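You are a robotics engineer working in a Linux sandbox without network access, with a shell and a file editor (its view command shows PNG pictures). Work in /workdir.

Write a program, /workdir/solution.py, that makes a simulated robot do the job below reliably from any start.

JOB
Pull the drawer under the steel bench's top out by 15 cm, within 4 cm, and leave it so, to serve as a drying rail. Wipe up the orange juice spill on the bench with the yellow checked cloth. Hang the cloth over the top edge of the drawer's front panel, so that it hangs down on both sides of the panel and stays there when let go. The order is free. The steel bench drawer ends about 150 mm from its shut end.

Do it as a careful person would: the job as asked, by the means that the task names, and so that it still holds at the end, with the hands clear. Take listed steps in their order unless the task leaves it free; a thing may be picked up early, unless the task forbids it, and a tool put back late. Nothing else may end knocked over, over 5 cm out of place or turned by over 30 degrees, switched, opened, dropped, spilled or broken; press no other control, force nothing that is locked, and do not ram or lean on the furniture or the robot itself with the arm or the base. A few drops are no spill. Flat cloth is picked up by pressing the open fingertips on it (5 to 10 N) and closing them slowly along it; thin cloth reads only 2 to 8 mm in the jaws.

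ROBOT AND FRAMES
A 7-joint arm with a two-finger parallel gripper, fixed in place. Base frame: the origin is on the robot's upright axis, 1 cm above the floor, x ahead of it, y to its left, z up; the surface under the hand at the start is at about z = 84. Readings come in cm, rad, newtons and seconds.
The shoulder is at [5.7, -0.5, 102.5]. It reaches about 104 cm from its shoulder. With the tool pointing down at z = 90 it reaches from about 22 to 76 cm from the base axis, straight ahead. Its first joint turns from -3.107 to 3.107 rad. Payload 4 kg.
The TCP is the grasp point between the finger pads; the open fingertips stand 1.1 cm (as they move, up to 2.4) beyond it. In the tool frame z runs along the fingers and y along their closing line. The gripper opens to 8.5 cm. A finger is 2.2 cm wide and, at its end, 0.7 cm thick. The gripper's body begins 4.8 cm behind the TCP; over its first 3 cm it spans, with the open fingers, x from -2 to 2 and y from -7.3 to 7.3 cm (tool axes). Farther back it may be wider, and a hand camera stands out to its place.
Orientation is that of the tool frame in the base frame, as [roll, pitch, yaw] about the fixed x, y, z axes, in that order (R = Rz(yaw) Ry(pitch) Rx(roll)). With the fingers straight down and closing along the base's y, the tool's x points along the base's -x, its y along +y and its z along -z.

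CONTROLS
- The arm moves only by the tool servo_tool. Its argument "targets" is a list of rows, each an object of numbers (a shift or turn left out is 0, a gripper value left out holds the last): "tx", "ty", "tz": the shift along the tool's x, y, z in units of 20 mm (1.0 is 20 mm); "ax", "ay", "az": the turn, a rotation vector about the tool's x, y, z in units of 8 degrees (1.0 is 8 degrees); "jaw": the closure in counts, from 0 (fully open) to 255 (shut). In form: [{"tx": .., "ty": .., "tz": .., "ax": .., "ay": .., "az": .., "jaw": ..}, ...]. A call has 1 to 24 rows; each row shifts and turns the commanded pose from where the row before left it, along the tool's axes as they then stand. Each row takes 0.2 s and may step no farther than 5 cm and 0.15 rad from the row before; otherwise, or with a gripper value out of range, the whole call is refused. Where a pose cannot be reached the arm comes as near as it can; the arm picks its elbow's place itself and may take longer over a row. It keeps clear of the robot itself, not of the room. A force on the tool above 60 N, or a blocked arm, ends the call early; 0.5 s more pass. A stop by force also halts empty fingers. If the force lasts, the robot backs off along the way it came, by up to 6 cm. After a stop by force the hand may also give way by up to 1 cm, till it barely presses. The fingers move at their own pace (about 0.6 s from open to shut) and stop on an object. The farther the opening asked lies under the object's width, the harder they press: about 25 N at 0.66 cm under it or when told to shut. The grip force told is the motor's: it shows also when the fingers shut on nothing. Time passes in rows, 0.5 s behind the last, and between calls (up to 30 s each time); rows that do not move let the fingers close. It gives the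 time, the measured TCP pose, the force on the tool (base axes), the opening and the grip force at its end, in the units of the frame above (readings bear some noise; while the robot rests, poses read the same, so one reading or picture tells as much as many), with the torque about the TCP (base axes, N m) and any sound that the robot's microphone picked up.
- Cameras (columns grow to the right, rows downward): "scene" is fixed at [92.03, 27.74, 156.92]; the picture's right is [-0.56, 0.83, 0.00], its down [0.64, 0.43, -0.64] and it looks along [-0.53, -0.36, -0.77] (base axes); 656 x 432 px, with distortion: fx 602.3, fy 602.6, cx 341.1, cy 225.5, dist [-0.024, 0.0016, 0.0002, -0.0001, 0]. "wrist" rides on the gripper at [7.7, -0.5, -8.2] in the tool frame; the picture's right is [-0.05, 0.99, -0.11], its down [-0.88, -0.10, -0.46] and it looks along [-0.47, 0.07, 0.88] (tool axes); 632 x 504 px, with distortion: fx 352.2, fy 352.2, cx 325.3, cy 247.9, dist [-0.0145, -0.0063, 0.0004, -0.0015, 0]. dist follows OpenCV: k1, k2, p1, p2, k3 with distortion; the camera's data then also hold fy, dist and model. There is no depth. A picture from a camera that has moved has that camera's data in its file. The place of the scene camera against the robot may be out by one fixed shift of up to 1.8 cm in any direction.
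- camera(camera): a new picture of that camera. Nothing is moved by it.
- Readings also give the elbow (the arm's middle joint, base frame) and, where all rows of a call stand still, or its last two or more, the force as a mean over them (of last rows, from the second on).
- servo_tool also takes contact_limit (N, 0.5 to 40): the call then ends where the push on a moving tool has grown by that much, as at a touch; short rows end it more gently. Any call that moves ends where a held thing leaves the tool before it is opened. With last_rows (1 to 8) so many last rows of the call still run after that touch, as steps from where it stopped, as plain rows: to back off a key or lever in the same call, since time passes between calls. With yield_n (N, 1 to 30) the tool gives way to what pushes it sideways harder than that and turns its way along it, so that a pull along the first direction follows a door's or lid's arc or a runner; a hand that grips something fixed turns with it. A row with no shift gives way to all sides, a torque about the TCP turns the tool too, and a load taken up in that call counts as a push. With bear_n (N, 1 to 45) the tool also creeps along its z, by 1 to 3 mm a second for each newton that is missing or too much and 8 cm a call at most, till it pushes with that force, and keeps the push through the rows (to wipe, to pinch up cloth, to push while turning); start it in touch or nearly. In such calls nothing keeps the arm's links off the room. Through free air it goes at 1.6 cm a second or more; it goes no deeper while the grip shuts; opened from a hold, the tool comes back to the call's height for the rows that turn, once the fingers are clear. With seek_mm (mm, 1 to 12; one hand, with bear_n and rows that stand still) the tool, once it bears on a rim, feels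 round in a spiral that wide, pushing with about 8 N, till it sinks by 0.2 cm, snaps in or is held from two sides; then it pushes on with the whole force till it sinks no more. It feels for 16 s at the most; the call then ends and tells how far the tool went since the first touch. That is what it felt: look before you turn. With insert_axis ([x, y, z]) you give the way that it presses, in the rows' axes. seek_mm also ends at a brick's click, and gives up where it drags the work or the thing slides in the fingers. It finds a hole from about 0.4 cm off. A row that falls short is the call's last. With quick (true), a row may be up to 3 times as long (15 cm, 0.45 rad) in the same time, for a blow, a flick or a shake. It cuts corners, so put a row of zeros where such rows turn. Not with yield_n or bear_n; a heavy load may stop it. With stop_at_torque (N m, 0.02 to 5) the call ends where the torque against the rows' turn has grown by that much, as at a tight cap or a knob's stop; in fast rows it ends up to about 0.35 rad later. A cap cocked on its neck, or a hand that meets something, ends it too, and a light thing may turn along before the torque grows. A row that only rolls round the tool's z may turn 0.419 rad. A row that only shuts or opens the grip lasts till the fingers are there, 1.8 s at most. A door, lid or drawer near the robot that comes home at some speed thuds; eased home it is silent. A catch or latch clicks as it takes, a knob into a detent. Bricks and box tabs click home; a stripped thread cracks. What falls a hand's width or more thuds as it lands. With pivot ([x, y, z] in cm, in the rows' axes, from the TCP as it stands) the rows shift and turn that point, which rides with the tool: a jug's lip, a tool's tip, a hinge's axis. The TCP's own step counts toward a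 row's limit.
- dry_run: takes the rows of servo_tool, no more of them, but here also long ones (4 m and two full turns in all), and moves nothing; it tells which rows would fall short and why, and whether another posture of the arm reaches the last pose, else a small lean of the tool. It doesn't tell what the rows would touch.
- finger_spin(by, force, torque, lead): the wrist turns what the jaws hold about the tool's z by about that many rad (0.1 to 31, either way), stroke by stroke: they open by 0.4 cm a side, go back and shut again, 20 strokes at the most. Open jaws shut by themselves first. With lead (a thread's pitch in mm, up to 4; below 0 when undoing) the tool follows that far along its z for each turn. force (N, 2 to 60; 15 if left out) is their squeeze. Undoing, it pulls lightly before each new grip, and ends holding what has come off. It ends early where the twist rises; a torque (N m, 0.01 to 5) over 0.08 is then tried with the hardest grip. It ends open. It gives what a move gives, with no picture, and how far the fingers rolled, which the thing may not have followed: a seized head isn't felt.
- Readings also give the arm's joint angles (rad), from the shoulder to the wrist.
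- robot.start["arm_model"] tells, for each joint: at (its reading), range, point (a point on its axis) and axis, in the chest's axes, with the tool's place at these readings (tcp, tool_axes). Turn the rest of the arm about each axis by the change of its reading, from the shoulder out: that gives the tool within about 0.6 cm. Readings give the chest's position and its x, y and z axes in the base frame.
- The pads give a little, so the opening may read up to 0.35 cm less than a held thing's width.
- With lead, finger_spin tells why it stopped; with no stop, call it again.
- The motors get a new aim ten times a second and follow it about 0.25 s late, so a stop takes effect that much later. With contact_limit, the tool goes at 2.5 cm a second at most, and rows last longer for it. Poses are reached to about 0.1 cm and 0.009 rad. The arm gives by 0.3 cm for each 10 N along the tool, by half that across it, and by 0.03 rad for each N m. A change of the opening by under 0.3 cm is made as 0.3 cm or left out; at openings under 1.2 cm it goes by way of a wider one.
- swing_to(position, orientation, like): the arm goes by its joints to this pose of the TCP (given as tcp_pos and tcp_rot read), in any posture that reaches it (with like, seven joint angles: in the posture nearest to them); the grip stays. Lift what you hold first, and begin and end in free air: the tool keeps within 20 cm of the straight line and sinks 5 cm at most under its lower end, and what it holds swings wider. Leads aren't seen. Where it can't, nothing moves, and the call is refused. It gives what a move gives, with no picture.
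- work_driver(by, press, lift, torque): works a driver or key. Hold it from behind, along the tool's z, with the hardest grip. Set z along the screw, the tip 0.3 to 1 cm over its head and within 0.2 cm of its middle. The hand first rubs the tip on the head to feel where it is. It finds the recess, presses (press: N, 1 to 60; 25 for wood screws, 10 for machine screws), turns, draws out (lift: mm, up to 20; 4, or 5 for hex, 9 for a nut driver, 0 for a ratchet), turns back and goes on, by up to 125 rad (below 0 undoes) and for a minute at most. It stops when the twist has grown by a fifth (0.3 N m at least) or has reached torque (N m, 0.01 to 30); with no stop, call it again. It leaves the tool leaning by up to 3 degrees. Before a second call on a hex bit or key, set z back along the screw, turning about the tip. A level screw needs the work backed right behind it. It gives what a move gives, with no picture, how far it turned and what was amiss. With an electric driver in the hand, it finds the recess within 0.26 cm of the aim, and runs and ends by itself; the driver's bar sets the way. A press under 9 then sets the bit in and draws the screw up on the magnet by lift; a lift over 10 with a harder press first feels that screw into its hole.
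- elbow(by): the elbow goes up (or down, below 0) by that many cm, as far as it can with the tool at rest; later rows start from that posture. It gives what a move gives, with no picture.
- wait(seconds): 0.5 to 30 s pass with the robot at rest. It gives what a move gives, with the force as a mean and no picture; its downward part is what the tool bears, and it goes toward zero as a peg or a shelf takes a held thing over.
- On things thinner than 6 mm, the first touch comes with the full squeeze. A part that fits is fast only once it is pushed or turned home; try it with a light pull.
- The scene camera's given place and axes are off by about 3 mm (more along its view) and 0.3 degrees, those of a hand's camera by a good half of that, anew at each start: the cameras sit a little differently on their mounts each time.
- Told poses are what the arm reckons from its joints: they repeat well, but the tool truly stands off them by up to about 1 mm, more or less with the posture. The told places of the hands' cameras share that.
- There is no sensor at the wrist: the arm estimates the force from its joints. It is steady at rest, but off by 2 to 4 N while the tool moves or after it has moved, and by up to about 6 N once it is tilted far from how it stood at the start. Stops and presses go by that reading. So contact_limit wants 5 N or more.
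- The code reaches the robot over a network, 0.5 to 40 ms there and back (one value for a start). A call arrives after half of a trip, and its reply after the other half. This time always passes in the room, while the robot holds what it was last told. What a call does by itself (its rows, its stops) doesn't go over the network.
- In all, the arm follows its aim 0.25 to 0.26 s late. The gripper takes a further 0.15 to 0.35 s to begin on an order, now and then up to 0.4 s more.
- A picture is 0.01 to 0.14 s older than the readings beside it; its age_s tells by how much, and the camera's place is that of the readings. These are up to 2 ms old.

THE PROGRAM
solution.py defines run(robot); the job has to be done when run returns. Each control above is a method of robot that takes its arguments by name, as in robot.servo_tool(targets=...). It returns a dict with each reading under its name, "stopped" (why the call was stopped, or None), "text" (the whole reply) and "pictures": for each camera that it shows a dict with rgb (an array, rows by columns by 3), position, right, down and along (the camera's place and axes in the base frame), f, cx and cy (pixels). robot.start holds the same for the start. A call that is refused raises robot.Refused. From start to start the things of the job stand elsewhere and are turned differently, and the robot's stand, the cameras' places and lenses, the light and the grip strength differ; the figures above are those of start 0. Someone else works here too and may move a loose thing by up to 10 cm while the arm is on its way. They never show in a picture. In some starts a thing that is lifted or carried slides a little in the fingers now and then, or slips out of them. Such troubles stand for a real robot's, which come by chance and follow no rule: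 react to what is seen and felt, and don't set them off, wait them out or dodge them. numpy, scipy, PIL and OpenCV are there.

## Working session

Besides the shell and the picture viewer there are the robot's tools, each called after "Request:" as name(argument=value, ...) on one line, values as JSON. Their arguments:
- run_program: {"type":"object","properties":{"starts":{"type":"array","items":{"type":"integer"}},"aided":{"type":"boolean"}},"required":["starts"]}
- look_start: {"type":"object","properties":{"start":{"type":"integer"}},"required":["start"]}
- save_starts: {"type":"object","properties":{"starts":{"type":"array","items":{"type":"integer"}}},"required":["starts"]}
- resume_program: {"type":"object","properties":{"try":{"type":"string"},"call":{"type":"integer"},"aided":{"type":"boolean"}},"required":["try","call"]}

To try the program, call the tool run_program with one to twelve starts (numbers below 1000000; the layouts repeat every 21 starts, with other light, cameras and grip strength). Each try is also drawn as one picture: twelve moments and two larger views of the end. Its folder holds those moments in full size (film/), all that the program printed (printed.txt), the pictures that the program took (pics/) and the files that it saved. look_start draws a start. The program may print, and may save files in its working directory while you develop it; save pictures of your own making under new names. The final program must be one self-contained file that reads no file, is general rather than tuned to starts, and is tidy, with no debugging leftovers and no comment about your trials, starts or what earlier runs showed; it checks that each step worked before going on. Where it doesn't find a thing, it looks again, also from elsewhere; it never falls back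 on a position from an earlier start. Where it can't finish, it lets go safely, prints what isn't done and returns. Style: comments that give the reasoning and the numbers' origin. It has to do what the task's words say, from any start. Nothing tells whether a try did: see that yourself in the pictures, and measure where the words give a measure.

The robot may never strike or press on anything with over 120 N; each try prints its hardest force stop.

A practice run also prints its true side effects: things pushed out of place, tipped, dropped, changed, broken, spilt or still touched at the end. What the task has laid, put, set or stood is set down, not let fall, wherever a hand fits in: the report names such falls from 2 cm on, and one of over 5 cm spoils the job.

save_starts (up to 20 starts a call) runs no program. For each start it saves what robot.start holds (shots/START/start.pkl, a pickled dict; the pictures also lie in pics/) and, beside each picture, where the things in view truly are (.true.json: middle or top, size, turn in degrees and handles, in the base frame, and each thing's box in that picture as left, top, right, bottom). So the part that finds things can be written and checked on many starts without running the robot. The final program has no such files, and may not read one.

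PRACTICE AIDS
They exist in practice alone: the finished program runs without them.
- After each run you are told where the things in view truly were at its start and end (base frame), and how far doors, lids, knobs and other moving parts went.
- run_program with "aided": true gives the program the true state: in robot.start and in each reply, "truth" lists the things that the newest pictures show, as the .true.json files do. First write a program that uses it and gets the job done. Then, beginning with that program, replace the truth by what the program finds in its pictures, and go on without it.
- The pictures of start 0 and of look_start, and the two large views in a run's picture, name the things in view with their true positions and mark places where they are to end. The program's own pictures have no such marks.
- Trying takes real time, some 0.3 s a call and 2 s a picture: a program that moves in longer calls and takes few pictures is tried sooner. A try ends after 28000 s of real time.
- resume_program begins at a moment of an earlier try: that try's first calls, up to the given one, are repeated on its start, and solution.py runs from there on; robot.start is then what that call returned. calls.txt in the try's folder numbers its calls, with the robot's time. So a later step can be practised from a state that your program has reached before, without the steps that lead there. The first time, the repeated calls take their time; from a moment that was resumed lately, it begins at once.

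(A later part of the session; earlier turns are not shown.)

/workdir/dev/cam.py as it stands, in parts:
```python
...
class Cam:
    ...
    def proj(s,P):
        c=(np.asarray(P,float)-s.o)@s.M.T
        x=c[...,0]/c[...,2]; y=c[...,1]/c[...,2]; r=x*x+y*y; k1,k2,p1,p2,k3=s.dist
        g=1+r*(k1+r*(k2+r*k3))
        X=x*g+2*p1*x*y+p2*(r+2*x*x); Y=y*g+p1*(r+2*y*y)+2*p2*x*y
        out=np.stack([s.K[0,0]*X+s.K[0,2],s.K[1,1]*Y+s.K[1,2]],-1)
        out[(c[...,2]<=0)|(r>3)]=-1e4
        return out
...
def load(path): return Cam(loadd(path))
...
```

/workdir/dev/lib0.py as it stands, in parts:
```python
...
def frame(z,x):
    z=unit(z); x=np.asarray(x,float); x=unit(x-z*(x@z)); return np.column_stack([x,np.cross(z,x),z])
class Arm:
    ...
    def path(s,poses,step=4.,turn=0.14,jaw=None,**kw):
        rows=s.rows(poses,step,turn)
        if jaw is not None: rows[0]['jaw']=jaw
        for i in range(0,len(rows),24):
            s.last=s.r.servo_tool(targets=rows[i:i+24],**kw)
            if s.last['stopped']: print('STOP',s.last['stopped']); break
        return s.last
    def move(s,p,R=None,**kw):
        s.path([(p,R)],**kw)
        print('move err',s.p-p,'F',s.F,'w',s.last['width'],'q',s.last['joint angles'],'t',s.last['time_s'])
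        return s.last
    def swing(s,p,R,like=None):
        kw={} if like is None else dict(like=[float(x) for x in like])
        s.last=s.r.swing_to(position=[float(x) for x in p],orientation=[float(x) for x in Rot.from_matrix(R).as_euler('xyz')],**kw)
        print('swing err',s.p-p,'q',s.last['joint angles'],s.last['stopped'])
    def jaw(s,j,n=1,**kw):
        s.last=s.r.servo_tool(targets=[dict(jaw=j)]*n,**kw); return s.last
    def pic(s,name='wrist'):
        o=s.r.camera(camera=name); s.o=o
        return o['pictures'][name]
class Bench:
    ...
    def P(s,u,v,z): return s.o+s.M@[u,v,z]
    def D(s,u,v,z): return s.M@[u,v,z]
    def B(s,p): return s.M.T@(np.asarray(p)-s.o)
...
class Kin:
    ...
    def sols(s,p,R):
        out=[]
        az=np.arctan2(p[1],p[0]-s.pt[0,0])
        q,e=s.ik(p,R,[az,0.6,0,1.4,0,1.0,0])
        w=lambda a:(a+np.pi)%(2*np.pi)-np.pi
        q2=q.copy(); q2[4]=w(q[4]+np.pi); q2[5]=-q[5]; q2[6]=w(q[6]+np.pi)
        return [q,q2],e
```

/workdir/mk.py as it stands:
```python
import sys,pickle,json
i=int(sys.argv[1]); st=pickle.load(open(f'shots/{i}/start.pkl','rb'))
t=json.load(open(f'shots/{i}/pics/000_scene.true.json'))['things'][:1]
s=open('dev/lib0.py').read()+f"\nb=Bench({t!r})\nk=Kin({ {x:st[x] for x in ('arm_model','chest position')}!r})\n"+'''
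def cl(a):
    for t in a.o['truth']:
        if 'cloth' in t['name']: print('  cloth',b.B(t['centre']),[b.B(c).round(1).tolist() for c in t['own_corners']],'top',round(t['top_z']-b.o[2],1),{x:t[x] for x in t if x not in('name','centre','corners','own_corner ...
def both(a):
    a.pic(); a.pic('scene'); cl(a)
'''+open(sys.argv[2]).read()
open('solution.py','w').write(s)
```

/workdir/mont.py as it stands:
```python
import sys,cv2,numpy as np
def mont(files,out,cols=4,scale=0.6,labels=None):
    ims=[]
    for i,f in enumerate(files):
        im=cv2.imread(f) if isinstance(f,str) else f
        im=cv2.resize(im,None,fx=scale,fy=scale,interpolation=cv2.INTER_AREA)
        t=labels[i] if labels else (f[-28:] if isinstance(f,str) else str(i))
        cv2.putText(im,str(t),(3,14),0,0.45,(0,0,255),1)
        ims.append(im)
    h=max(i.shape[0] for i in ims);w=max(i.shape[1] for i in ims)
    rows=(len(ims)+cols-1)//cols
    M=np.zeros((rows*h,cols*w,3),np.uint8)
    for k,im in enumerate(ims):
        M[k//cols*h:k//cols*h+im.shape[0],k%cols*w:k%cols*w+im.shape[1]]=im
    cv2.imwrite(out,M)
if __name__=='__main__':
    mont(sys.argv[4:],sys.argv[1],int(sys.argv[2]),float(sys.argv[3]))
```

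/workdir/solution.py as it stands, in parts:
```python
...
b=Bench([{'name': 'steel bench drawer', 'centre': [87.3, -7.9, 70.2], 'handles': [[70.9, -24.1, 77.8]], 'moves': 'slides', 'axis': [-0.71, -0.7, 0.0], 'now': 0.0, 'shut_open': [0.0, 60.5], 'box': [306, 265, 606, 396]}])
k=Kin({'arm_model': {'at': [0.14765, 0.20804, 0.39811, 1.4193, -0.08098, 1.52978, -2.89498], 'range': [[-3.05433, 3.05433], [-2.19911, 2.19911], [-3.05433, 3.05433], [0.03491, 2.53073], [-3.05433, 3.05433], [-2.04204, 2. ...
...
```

Request:
resume_program(try="runs/005_start13", call=43, aided=true)

```text
start 13: the program ran to its end; ended at 67 s after 10 calls; force stops 0; side effects: cloth is still touched; picture: runs/006_start13/film.png
truly, at the start (base frame, cm): steel bench drawer middle [87.3, -7.9, 70.2], slid to 0.0 (shut 0.0, open 60.5); cleaning cloth middle [61.2, 9.7, 84.7], its own corners [[37.6, 10.2, 84.1], [60.2, -12.9, 84.2], [83.7, 9.2, 84.7], [61.1, 32.2, 84.8]], 100% lying open
truly, at the end (base frame, cm): steel bench drawer middle [77.1, -18.0, 70.2], slid to 14.35 (shut 0.0, open 60.5); cleaning cloth middle [71.2, -20.7, 104.6], its own corners [[65.0, -20.8, 88.2], [69.2, -22.9, 89.6], [74.9, -21.6, 102.4], [71.5, -13.2, 102.4]], 14% lying open; used paper cup middle [93.0, -0.5, 87.3], turned 10.0 degrees
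truly, parts that move: steel bench drawer slides from 0 (shut) to 605 (open) mm: 0 at the start, 0 to 143.5 on the way, 143.5 at the end; pump bottle of dish soap pump slides from 0 (shut) to 13 (open) mm: -0 at the start, -0 to -0 on the way, -0 at the end
  cloth [-14.92  11.93   8.2 ] [[-29.4, 8.9, 7.1], [-24.4, 8.5, 7.0], [-12.1, 16.8, 6.8], [-20.3, 18.5, 7.1]] top 10.9 {'lies_open': 0.25}
[-9.03 13.22 10.3 ] time_s: 62.2
tcp_pos: [73.96, -8.38, 88.1]
tcp_rot: [-2.862, -0.475, -0.923]
ft_force: [-0.8, -0.9, 7.9]
mean force: [-0.69, -0.65, 5.65]
ft_torque: [0.11, 0.42, 0.01]
width: 0.73
finger_force: 36.0
joint angles: [0.042, 0.733, 0.161, 1.499, 0.138, 0.396, -0.92]
elbow: [34.19, 0.59, 133.7]
joints allow a turn about the tool's z of: [3.142, -4.712]
chest position: [-0.02, -0.01, 102.48]
chest axes: [[1.0, 0.0, 0.0002], [0.0, 1.0, 0.0], [-0.0002, 0.0, 1.0]]
[ 6.86 13.27 10.16] time_s: 64.9
tcp_pos: [85.16, -19.65, 87.96]
tcp_rot: [-2.862, -0.473, -0.921]
ft_force: [-1.9, 0.1, 7.4]
ft_torque: [0.11, 0.34, -0.07]
width: 0.73
finger_force: 36.8
joint angles: [-0.208, 1.021, 0.026, 0.873, 0.08, 0.709, -0.686]
elbow: [41.01, -7.9, 124.41]
joints allow a turn about the tool's z of: [2.793, -4.189]
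chest position: [-0.03, 0.0, 102.48]
chest axes: [[1.0, 0.0, 0.0002], [0.0, 1.0, -0.0001], [-0.0002, 0.0001, 1.0]]
  cloth [ 0.78 11.88  8.1 ] [[-13.8, 8.8, 7.1], [-9.0, 8.6, 7.0], [2.9, 16.6, 6.8], [-4.9, 18.6, 7.0]] top 10.7 {'lies_open': 0.26}
move err [ 0.   -0.05 -0.49] F [-0.6 -1.8  0.5] w 0.73 q [-0.276, 0.525, 0.007, 0.887, 0.04, 1.196, -0.576] t 67.4
  cloth [-2.21  2.6  26.8 ] [[-6.5, -1.9, 10.4], [-2.0, -0.4, 11.8], [1.0, 4.6, 24.6], [-7.3, 8.1, 24.6]] top 39.6 {'lies_open': 0.14}
```

```bash
cd /workdir; cat > last.sh <<'E'
# usage: last.sh run n [cols] [scale]
r=$(ls -d runs/$1*); python3 mont.py m1.png ${3:-$2} ${4:-0.72} $(ls $r/pics/*wrist.png | tail -n $2) $(ls $r/pics/*scene.png | tail -n $2); tail -n 22 $r/calls.txt | tr '\n' ';'; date
E
bash last.sh 006 3 3 0.9
```

```text
32 49.0 s servo_tool;33 49.0 s camera;34 49.1 s camera;35 51.0 s servo_tool;36 51.0 s camera;37 51.0 s camera;38 53.7 s servo_tool;39 53.7 s camera;40 53.7 s camera;41 56.1 s servo_tool;42 56.1 s camera;43 56.1 s camera;44 60.0 s servo_tool;45 60.0 s camera;46 60.1 s camera;47 62.2 s servo_tool;48 64.9 s servo_tool;49 64.9 s camera;50 64.9 s camera;51 67.4 s servo_tool;52 67.5 s camera;53 67.5 s camera;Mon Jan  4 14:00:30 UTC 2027
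```

View /workdir/m1.png

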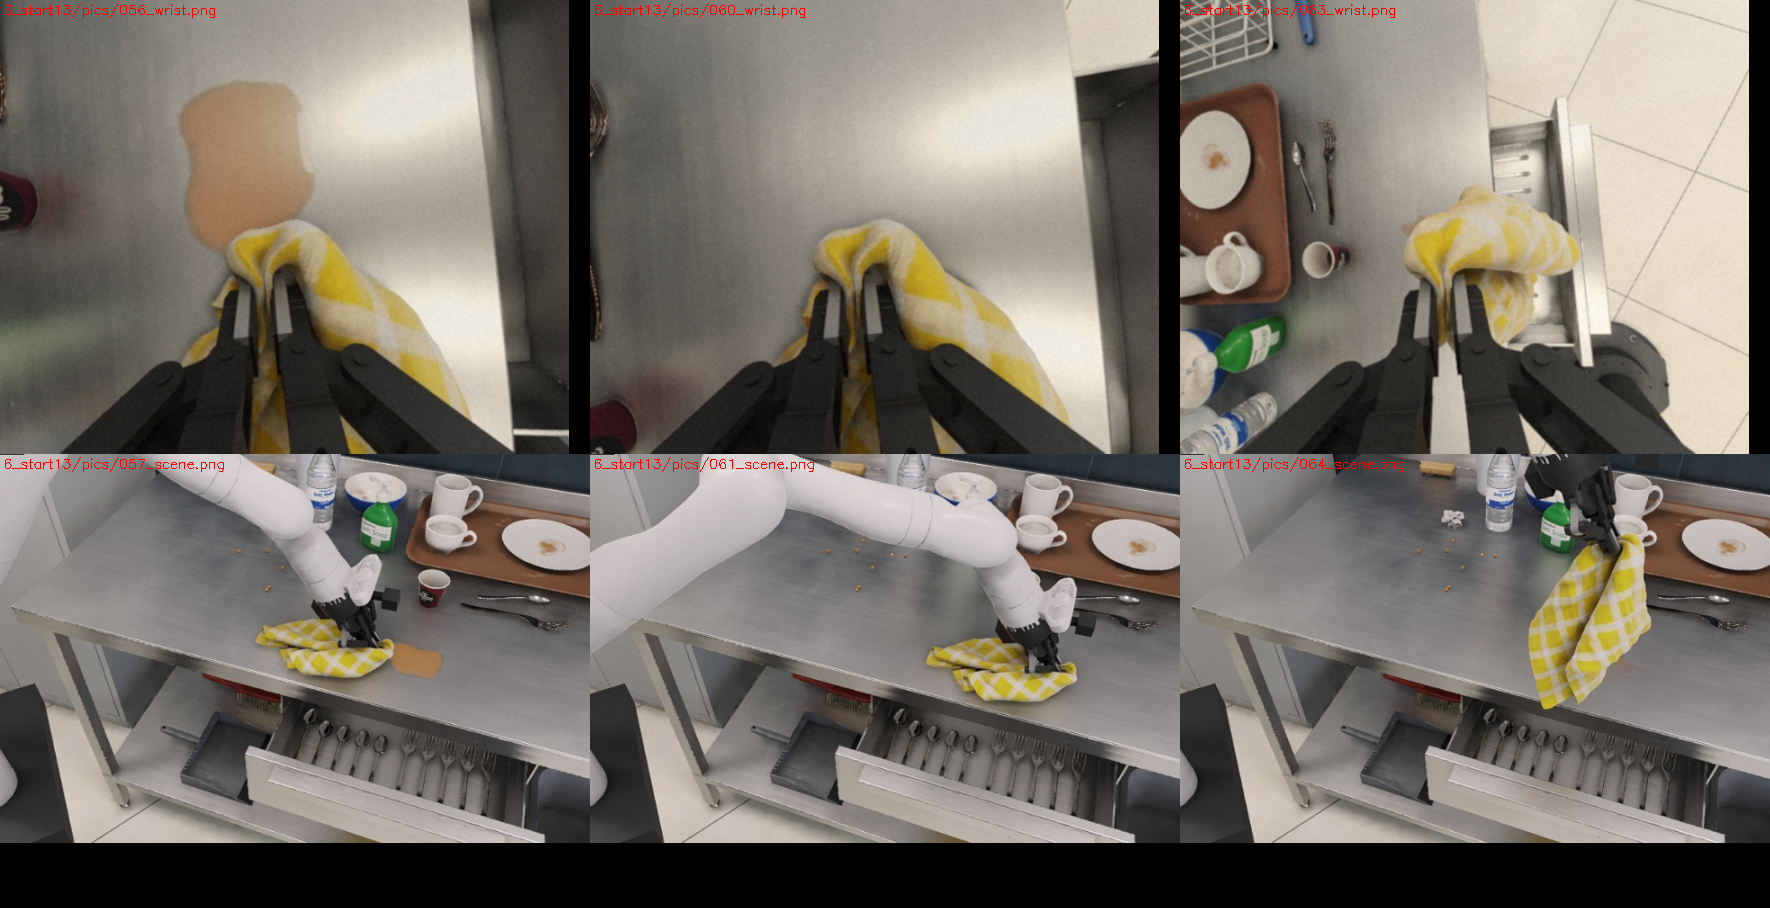

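```bash
cd /workdir; cat > dev/e5.py <<'E'
def run(robot):
    a=Arm(robot)
    R=frame(b.D(.55,.25,-1),b.u)
    a.move(b.P(-18,8,38),R,step=3.5); both(a)
    R=frame(b.D(.35,0,-1),b.u)
    a.path([(b.P(-5,-2,38),R)],step=3.)
    a.path([(b.P(-5,-2,23),R)],step=2.5); both(a)
    pv=np.array([-10,2.])
    a.path([(b.P(-5,-10,22),R),(b.P(-5,-19,19),R),(b.P(-5,-25,13),R),(b.P(-5,-28,5),R)],step=2.5); both(a)
    a.path([(b.P(-5,-26,-2),R),(b.P(-5,-23,-5),R)],step=2.); both(a)
    a.jaw(120,1); both(a)
    a.path([(b.P(-5,-27,0),R),(b.P(-8,-27,15),R),(b.P(-12,-14,30),R)],step=4.); both(a)
E
python3 mk.py 13 dev/e5.py
```

```text
(no output)
```

Request:
resume_program(try="runs/006_start13", call=53, aided=true)

```text
start 13: the program ran to its end; ended at 84 s after 19 calls; force stops 0; side effects: cloth on the floor; picture: runs/007_start13/film.png
truly, at the start (base frame, cm): steel bench drawer middle [87.3, -7.9, 70.2], slid to 0.0 (shut 0.0, open 60.5); cleaning cloth middle [61.2, 9.7, 84.7], its own corners [[37.6, 10.2, 84.1], [60.2, -12.9, 84.2], [83.7, 9.2, 84.7], [61.1, 32.2, 84.8]], 100% lying open
truly, at the end (base frame, cm): steel bench drawer middle [77.1, -18.0, 70.2], slid to 14.35 (shut 0.0, open 60.5); cleaning cloth middle [50.8, -37.2, 1.6], its own corners [[46.8, -33.8, -0.3], [48.7, -38.5, -0.1], [56.0, -38.7, 1.8], [54.5, -27.4, 0.0]], 22% lying open
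truly, parts that move: steel bench drawer slides from 0 (shut) to 605 (open) mm: 0 at the start, 0 to 143.5 on the way, 143.5 at the end; pump bottle of dish soap pump slides from 0 (shut) to 13 (open) mm: -0 at the start, -0 to -0 on the way, -0 at the end
move err [-0.05  0.   -0.03] F [-2.5 -1.   0.5] w 0.73 q [0.017, 0.278, 0.024, 1.316, 0.208, 1.044, -0.904] t 69.1
  cloth [-17.02   8.24  25.3 ] [[-21.3, 4.6, 8.6], [-16.8, 6.6, 10.2], [-14.4, 10.9, 23.3], [-19.8, 13.8, 23.0]] top 38.1 {'lies_open': 0.12}
  cloth [-4.3  -2.78 10.1 ] [[-8.8, -8.0, -6.0], [-3.5, -4.7, -5.1], [-1.2, 0.1, 7.7], [-7.4, 3.1, 7.9]] top 22.8 {'lies_open': 0.14}
  cloth [ -4.77 -29.16  -8.1 ] [[-9.7, -32.2, -24.6], [-4.7, -33.1, -23.0], [-0.5, -27.3, -10.7], [-7.6, -23.5, -10.6]] top 4.6 {'lies_open': 0.11}
  cloth [ -4.31 -23.01 -18.  ] [[-8.2, -24.2, -34.8], [-3.2, -25.1, -33.4], [-1.5, -19.7, -20.2], [-7.7, -17.8, -20.2]] top -5.2 {'lies_open': 0.12}
  cloth [ -4.81 -23.51 -76.2 ] [[-10.0, -24.0, -78.1], [-5.4, -25.9, -77.9], [-0.1, -20.9, -75.9], [-9.2, -14.0, -77.8]] top -71.4 {'lies_open': 0.22}
  cloth [ -4.81 -23.51 -76.2 ] [[-10.0, -24.0, -78.1], [-5.4, -25.9, -77.9], [-0.1, -20.9, -76.0], [-9.2, -14.0, -77.8]] top -71.9 {'lies_open': 0.22}
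```

```bash
cd /workdir; bash last.sh 007 6 4 0.75
```

```text
51 67.4 s servo_tool;52 67.5 s camera;53 67.5 s camera;54 69.1 s servo_tool;55 69.1 s camera;56 69.1 s camera;57 71.0 s servo_tool;58 73.1 s servo_tool;59 73.1 s camera;60 73.1 s camera;61 76.9 s servo_tool;62 76.9 s camera;63 76.9 s camera;64 78.8 s servo_tool;65 78.8 s camera;66 78.9 s camera;67 80.0 s servo_tool;68 80.0 s camera;69 80.0 s camera;70 83.7 s servo_tool;71 83.7 s camera;72 83.7 s camera;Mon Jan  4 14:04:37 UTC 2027
```

View /workdir/m1.png

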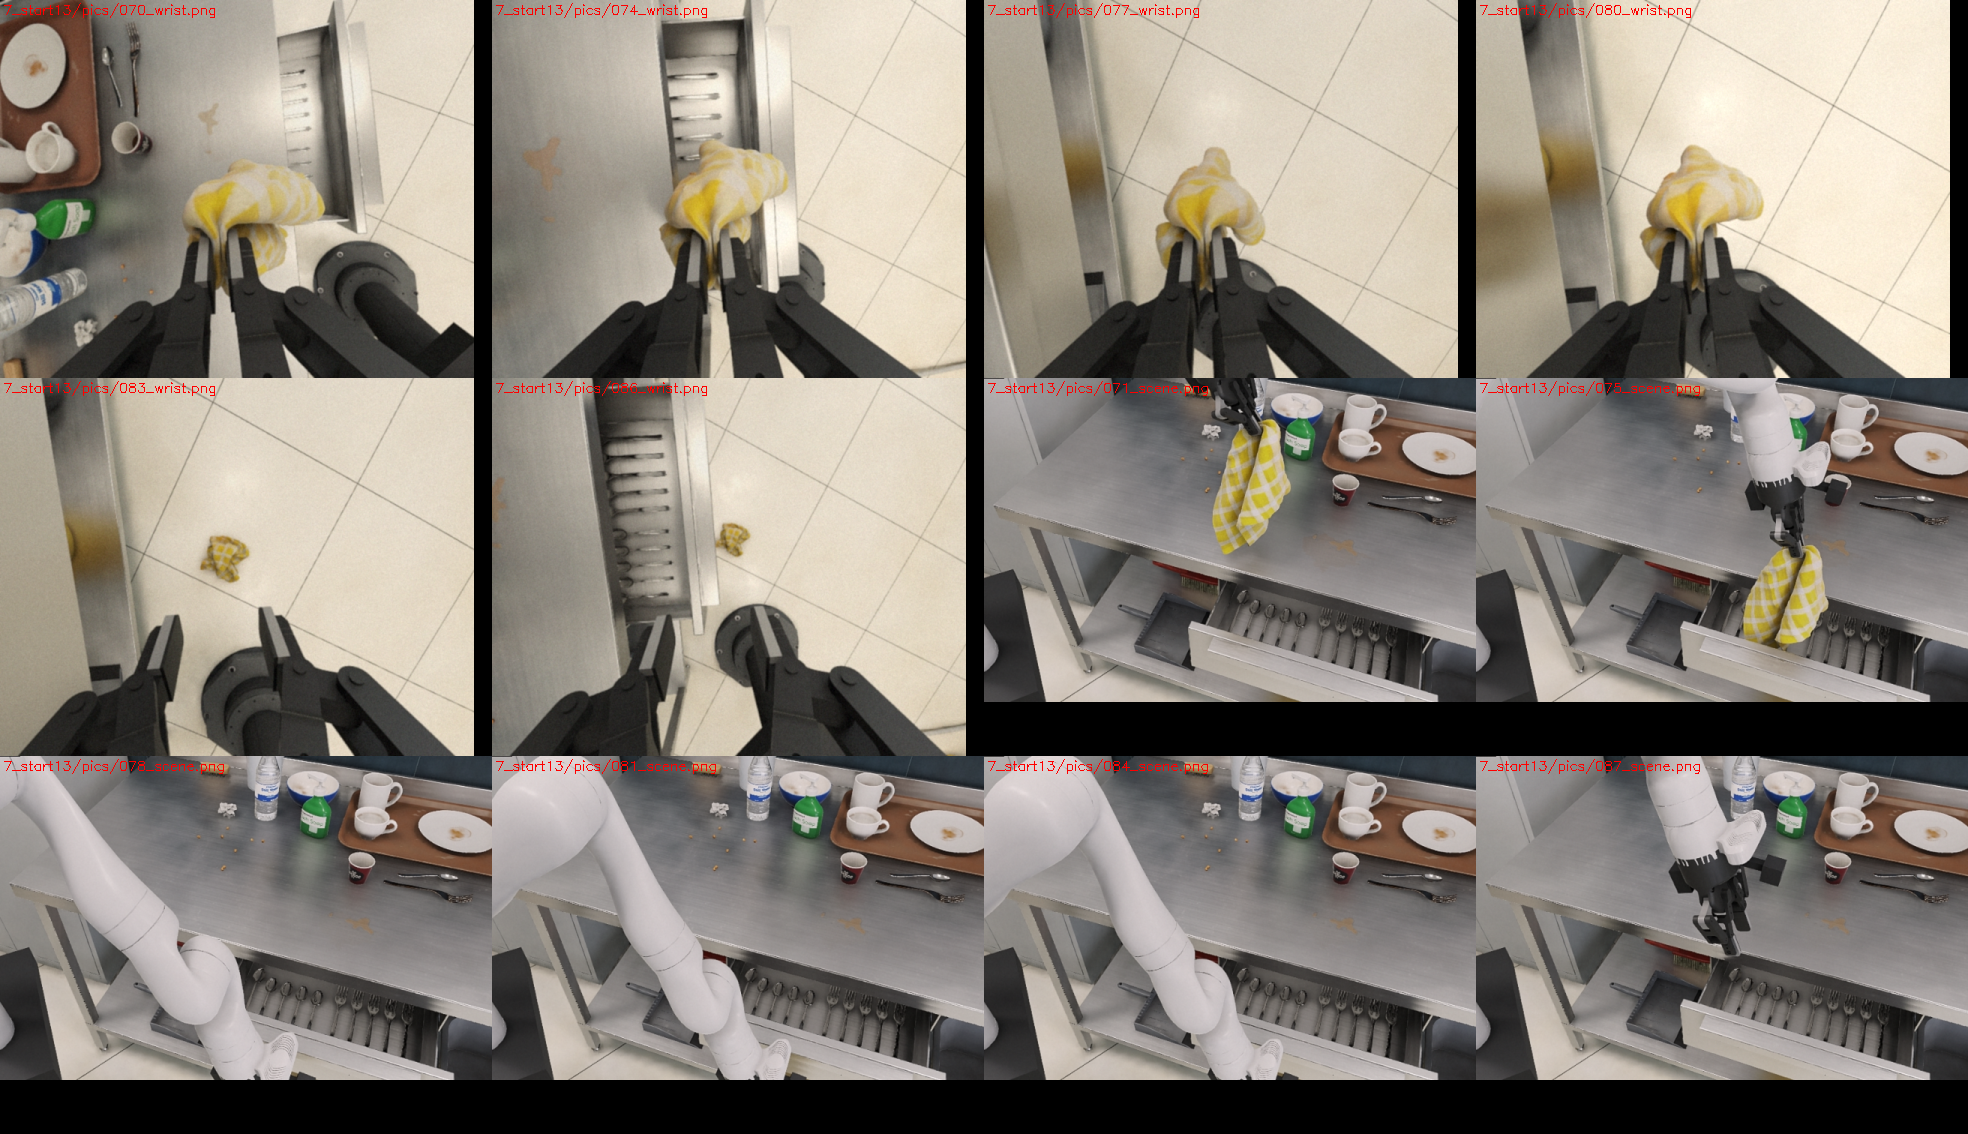

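```bash
cd /workdir; cat > dev/tools.py <<'E'
import sys,json,glob; sys.path[:0]=['/workdir/dev','/workdir']
from cam import *
from lib0 import Bench,np
from mont import mont
def bench(i): return Bench(json.load(open(f'/workdir/shots/{i}/pics/000_scene.true.json')))
def ortho(c,b,z=6.6,ur=(-60,30),vr=(-20,50),res=.1,grid=True):
    U,V=np.meshgrid(np.arange(*ur,res),np.arange(vr[1],vr[0],-res))
    P=b.o+U[...,None]*b.u+V[...,None]*b.v+[0,0,z]
    px=c.proj(P).astype(np.float32)
    im=cv2.remap(np.ascontiguousarray(c.rgb[:,:,::-1]),px[...,0],px[...,1],cv2.INTER_LINEAR)
    if grid:
        for u in range(ur[0]//5*5,ur[1],5):
            for v in range(vr[0]//5*5,vr[1]+1,5):
                cv2.circle(im,(int((u-ur[0])/res),int((vr[1]-v)/res)),1 if (u%10 or v%10) else 2,(255,0,0) if u and v else (0,0,255),-1)
    return im
E
python3 - <<'E'
import sys; sys.path.insert(0,'dev')
from tools import *
for i in range(20):
    b=bench(i); t=json.load(open(f'shots/{i}/pics/000_wrist.true.json'))['things']
    c=[b.B(x['centre'])[:2].round(1).tolist() for x in t if 'crumb' in x['name']]
    if c: print(i,c)
b=bench(13)
fs=['004_start13/pics/034_wrist','005_start13/pics/041_wrist','005_start13/pics/047_wrist']
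ims=[ortho(load('runs/'+f),b,ur=(-55,-10),vr=(10,50),res=.08) for f in fs]
ims+=[ortho(load('runs/007_start13/pics/074_wrist'),b,ur=(-20,25),vr=(-10,30),res=.08)]
ims+=[ortho(load('runs/'+f),b,z=2,ur=(-30,30),vr=(-25,15),res=.1) for f in ('004_start13/pics/030_wrist','007_start13/pics/086_wrist')]
mont(ims,'m1.png',3,1)
E
```

```text
0 [[-39.2, 35.8], [-43.7, 39.5], [-35.9, 41.2]]
9 [[-43.5, 35.1]]
10 [[-36.2, 36.8], [-44.0, 41.1], [-36.5, 41.3], [-30.5, 39.8]]
12 [[-34.2, 36.5], [-28.8, 39.8], [-41.6, 35.5], [-34.8, 41.9], [-39.8, 43.0]]
14 [[-37.3, 36.4], [-33.6, 35.8], [-32.3, 40.1]]
15 [[-36.9, 34.0]]
17 [[-28.9, 35.2], [-41.2, 34.7], [-37.8, 38.4], [-42.6, 38.5]]
```

View /workdir/m1.png

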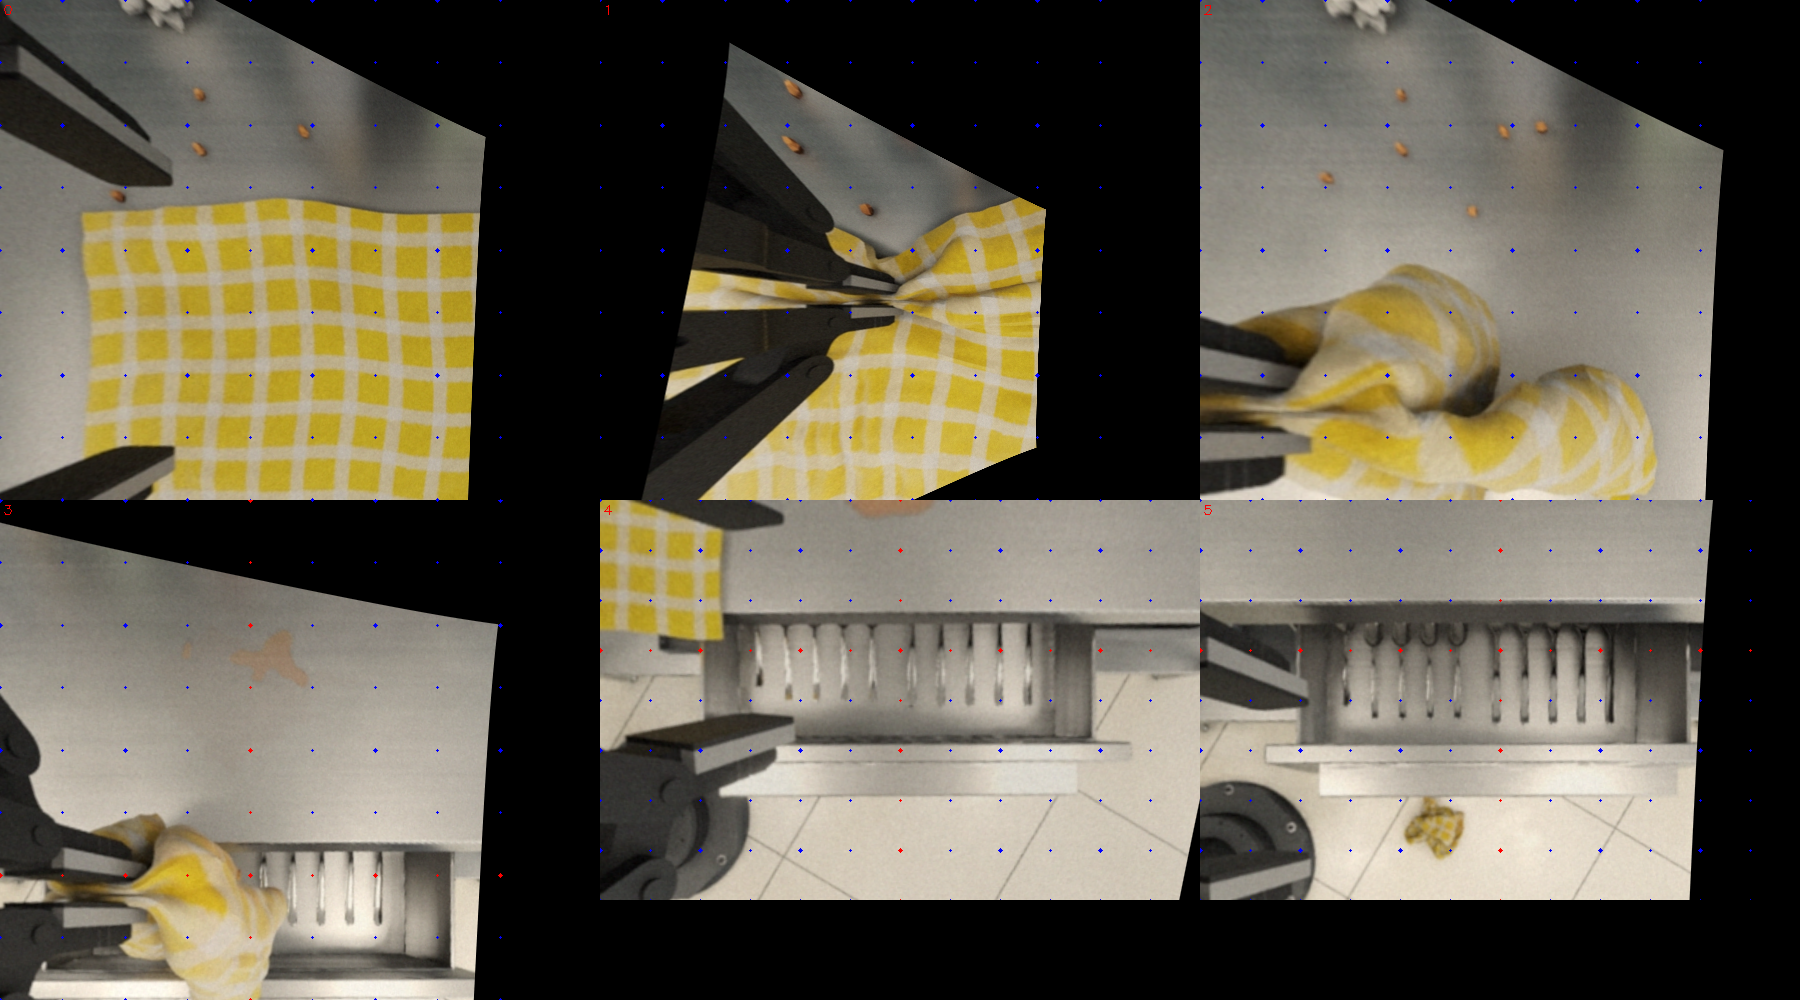

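```bash
cd /workdir; cat > dev/e6.py <<'E'
def run(robot):
    a=Arm(robot)
    def sw(p,R): a.swing(p,R,k.sols(p,R)[0][0])
    def crumbs(): print('  crumbs',[b.B(t['centre'])[:2].round(1).tolist() for t in a.o['truth'] if 'crumb' in t['name'] or 'paper cup' in t['name']])
    sw(b.P(-25,10,38),frame(b.D(.3,.1,-1),b.u)); a.pic(); crumbs()
    sw(b.P(-10,-20,18),frame(b.D(.3,1,-1),b.u))
    R=frame(b.v,b.u)
    sw(b.P(-5,-12,0.2),R)
    a.move(b.P(-5,-0.6,0.2),R,jaw=100,step=2)
    a.jaw(255,1)
    a.move(a.p-b.v*16,None,step=1.2); print(b.M.T@a.F,a.last['ft_torque'])
    a.jaw(100,1)
    a.move(a.p-b.v*5)
    a.move(b.P(-8,-22,18),frame(b.D(.3,1,-1),b.u),jaw=0)
    R=frame(-Z,b.u)
    sw(b.P(-24,17,25),R); a.pic(); crumbs()
    a.move(b.P(-17.3,16.5,8.5),R)
    a.last=robot.servo_tool(targets=[{}]*6+[dict(jaw=int(j)) for j in np.linspace(32,255,8)]+[{}]*1,bear_n=7); print(b.B(a.p),a.last['width'],a.last['time_s'])
    both(a)
    a.path([(b.P(-22,15,20),R),(b.P(-31,12,38),frame(b.D(.3,.1,-1),b.u))],step=3); a.pic(); crumbs(); a.pic('scene'); cl(a)
    R=frame(b.D(.55,.25,-1),b.u)
    a.path([(b.P(-10,13,10.6),R)],step=3.5); both(a)
    ax=[float(x) for x in R.T@-Z]
    p=a.p
    pts=[(0,0)]*3+[(2,4.5),(4,-2.5),(6,4.5),(8,-2.5),(10,4.5),(12,-2.5),(14,4.5),(17,2)]
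    a.path([(p+b.D(x,y,0),None) for x,y in pts],step=2.6,bear_n=7,insert_axis=ax); print(b.B(a.p),a.last['text'])
    both(a)
    a.path([(b.P(4,13,24),R),(b.P(-18,8,40),R)],step=4); both(a)
E
python3 mk.py 17 dev/e6.py
```

```text
(no output)
```

Request:
run_program(starts=[17], aided=true)

```text
start 17: the program ran to its end; ended at 56 s after 29 calls; force stops 0; side effects: cloth is still touched; picture: runs/008_start17/film.png
truly, at the start (base frame, cm): steel bench drawer middle [66.9, 44.4, 70.8], slid to 0.0 (shut 0.0, open 60.5); cleaning cloth middle [36.1, 37.8, 85.3], its own corners [[19.4, 21.1, 84.8], [51.8, 21.4, 84.8], [52.1, 53.7, 85.3], [19.9, 53.4, 85.3]], 100% lying open; bread crumb middle [37.8, 56.1, 85.2], turned 109.0 degrees; bread crumb middle [25.5, 55.4, 85.3], turned -132.0 degrees; pump bottle of dish soap pump middle [43.6, 65.6, 100.8], slid to -0.0 (shut 0.0, open 1.3); bread crumb middle [28.8, 59.1, 85.3], turned 158.0 degrees; bread crumb middle [24.0, 59.2, 85.3], turned 110.0 degrees; lid middle [33.2, 70.6, 106.0], turned 28.0 degrees; used paper cup middle [58.6, 52.4, 87.9], turned -23.0 degrees; pump bottle of dish soap middle [44.3, 64.9, 91.8], turned -48.0 degrees; water bottle middle [33.2, 70.6, 95.6], turned 28.0 degrees
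truly, at the end (base frame, cm): steel bench drawer middle [67.2, 29.0, 70.8], slid to 15.46 (shut 0.0, open 60.5); cleaning cloth middle [47.7, 29.9, 101.7], its own corners [[44.3, 23.1, 85.0], [53.9, 27.8, 104.3], [56.7, 27.8, 106.0], [44.7, 32.9, 85.3]], 14% lying open; used paper cup middle [58.6, 52.4, 87.9], turned -23.0 degrees; pump bottle of dish soap pump middle [43.6, 65.6, 100.8], slid to -0.0 (shut 0.0, open 1.3); bread crumb middle [37.8, 56.1, 85.2], turned 109.0 degrees
truly, parts that move: steel bench drawer slides from 0 (shut) to 605 (open) mm: 0 at the start, 0 to 154.6 on the way, 154.6 at the end; pump bottle of dish soap pump slides from 0 (shut) to 13 (open) mm: -0 at the start, -0 to -0 on the way, -0 at the end; cleaning pail handle turns from 93 (shut) to -93 (open) degrees: 93 at the start, 93 to 93 on the way, 93 at the end
swing err [-0.06  0.04  0.02] q [0.846, 0.182, 0.065, 1.325, 0.127, 1.36, -0.792] None
  crumbs [[-8.2, 31.1], [-28.9, 35.2], [-37.8, 38.4]]
swing err [-0.01 -0.02  0.  ] q [-0.424, 0.627, -0.003, 1.585, -0.857, 1.236, 0.778] None
swing err [-0.02 -0.   -0.06] q [-0.382, 1.548, -0.042, 0.948, -1.223, 1.777, 0.949] None
move err [0.01 0.03 0.07] F [-0.7  0.6 -0.4] w 5.24 q [-0.23, 1.494, -0.103, 1.126, -1.312, 1.599, 1.04] t 19.6
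move err [-0.03  0.54 -0.02] F [-0.5  6.8 -0.6] w 2.36 q [-0.435, 1.581, -0.031, 0.841, -1.204, 1.852, 0.894] t 24.8
[-0.38  6.81 -0.6 ] [0.6, 0.25, 0.0]
move err [ 0.07 -0.49  0.16] F [-0.8  0.6 -0.5] w 5.16 q [-0.525, 1.63, -0.079, 0.689, -1.134, 1.913, 0.803] t 27.4
move err [ 0.07 -0.04  0.11] F [ 0.8  0.9 -1.3] w 8.53 q [-0.387, 0.674, 0.082, 1.482, -0.874, 1.309, 0.77] t 29.3
swing err [-0.04  0.01  0.04] q [0.799, 0.541, 0.007, 1.162, -0.003, 1.433, -0.778] None
  crumbs [[-28.9, 35.2], [-8.2, 31.1], [-37.8, 38.4], [-42.6, 38.5], [-38.8, 42.6]]
move err [ 0.02 -0.07 -0.03] F [-0.6  1.1 -0.6] w 8.53 q [0.714, 0.787, 0.01, 1.258, -0.007, 1.1, -0.686] t 36.0
[-17.23  16.49   9.3 ] 0.88 41.9
  cloth [-30.01  16.92   7.  ] [[-46.0, 0.4, 6.6], [-13.9, 4.9, 7.0], [-13.1, 28.1, 6.9], [-45.0, 32.8, 7.1]] top 9.0 {'lies_open': 0.89}
  crumbs [[-26.3, 23.0], [-34.9, 28.1], [-28.9, 35.2], [-41.2, 34.7], [-37.8, 38.4], [-8.2, 31.1], [-42.6, 38.5], [-38.8, 42.6]]
  cloth [-31.99  12.16  21.7 ] [[-31.4, 1.8, 6.5], [-26.1, 9.8, 23.9], [-23.4, 13.0, 25.0], [-29.2, 21.6, 6.8]] top 37.7 {'lies_open': 0.17}
  cloth [-21.08  13.07   8.1 ] [[-33.3, 1.0, 6.9], [-8.7, 12.8, 6.7], [-9.5, 18.1, 6.9], [-23.0, 21.8, 7.1]] top 11.3 {'lies_open': 0.37}
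[ 7.13 15.28 10.37] time_s: 53.3
tcp_pos: [74.16, 36.8, 88.77]
tcp_rot: [-2.855, -0.478, -0.115]
ft_force: [-1.3, 1.6, 6.0]
ft_torque: [0.03, 0.23, 0.11]
width: 0.88
finger_force: 17.4
joint angles: [0.476, 0.901, -0.059, 1.117, 0.133, 0.576, -0.637]
elbow: [35.51, 14.59, 128.6]
joints allow a turn about the tool's z of: [3.142, -4.189]
chest position: [-0.02, -0.02, 102.49]
chest axes: [[1.0, 0.0, 0.0002], [0.0, 1.0, 0.0001], [-0.0002, -0.0001, 1.0]]
  cloth [-4.64 15.08  7.8 ] [[-20.3, 1.8, 6.9], [8.2, 15.2, 6.7], [7.0, 20.4, 6.8], [-6.7, 24.6, 7.1]] top 10.9 {'lies_open': 0.44}
  cloth [-19.55   8.84  23.3 ] [[-23.1, 2.1, 6.6], [-13.2, 6.7, 25.9], [-10.4, 6.7, 27.6], [-22.6, 11.9, 6.9]] top 39.9 {'lies_open': 0.15}
```

```bash
cd /workdir; bash last.sh 008 5 4 0.75
```

```text
8 26.3 s servo_tool;9 27.4 s servo_tool;10 29.3 s servo_tool;11 34.5 s swing_to;12 34.5 s camera;13 36.0 s servo_tool;14 41.9 s servo_tool;15 41.9 s camera;16 41.9 s camera;17 44.7 s servo_tool;18 44.7 s camera;19 44.7 s camera;20 47.2 s servo_tool;21 47.2 s camera;22 47.3 s camera;23 52.6 s servo_tool;24 53.3 s servo_tool;25 53.3 s camera;26 53.3 s camera;27 56.2 s servo_tool;28 56.2 s camera;29 56.2 s camera;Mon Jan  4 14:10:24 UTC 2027
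```

View /workdir/m1.png

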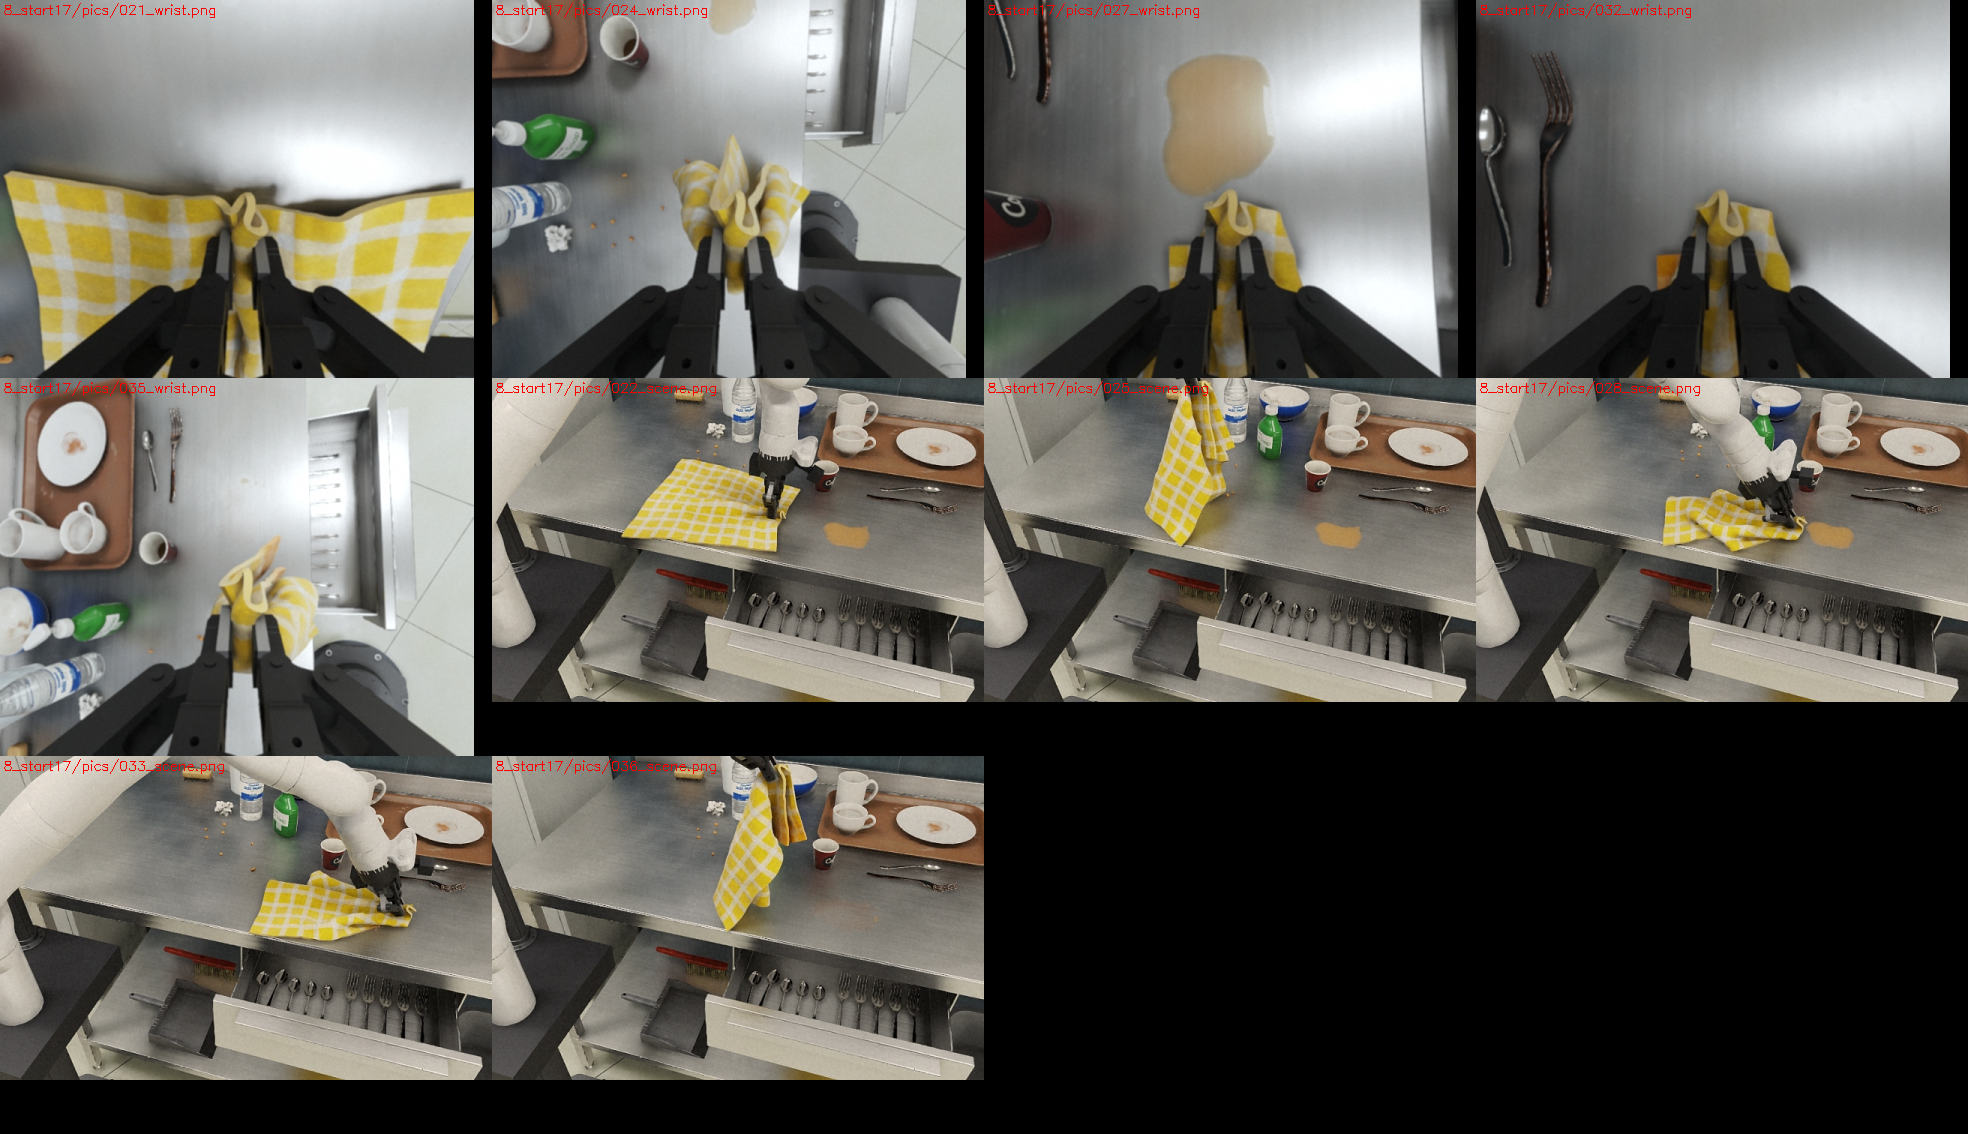

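```bash
cd /workdir; python3 - <<'E'
import sys; sys.path.insert(0,'dev')
from tools import *
b=bench(17); r='runs/008_start17/pics/'
print(sorted(glob.glob(r+'*wrist.png')))
ims=[ortho(load(f[:-4]),b,ur=(-50,-10),vr=(15,45),res=.08) for f in sorted(glob.glob(r+'*wrist.png'))[2:5]]
ims+=[ortho(load(r+f),b,ur=(-28,12),vr=(0,30),res=.08) for f in ('035_wrist','036_scene','027_wrist')]
mont(ims,'m2.png',3,1)
E
cat > dev/e7.py <<'E'
def run(robot):
    a=Arm(robot)
    d=15.46
    def T(v,z,t):
        R=frame(b.D(.35,np.sin(t),-np.cos(t)),b.u); return (b.P(-3,v-d,z)-R[:,2]*2.4,R)
    a.path([T(13,40,0)],step=3.)
    a.path([T(11,19,0)],step=2.5); both(a)
    a.path([T(4,17,0.1),T(-2,13,.3),T(-6,7,.6)],step=2.); both(a)
    a.path([T(-7,1,.9),T(-6,-4,1.1),T(-4,-7,1.2)],step=2.); both(a)
    a.jaw(140,1); both(a)
    a.path([T(-10,-7,1.2),T(-14,10,1)],step=4.); both(a)
    a.path([(b.P(-14,-12,25),frame(b.D(.7,0,-1),b.u))],step=4.); both(a)
E
python3 mk.py 17 dev/e7.py
```

```text
['runs/008_start17/pics/000_wrist.png', 'runs/008_start17/pics/003_wrist.png', 'runs/008_start17/pics/017_wrist.png', 'runs/008_start17/pics/021_wrist.png', 'runs/008_start17/pics/024_wrist.png', 'runs/008_start17/pics/027_wrist.png', 'runs/008_start17/pics/032_wrist.png', 'runs/008_start17/pics/035_wrist.png']
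```

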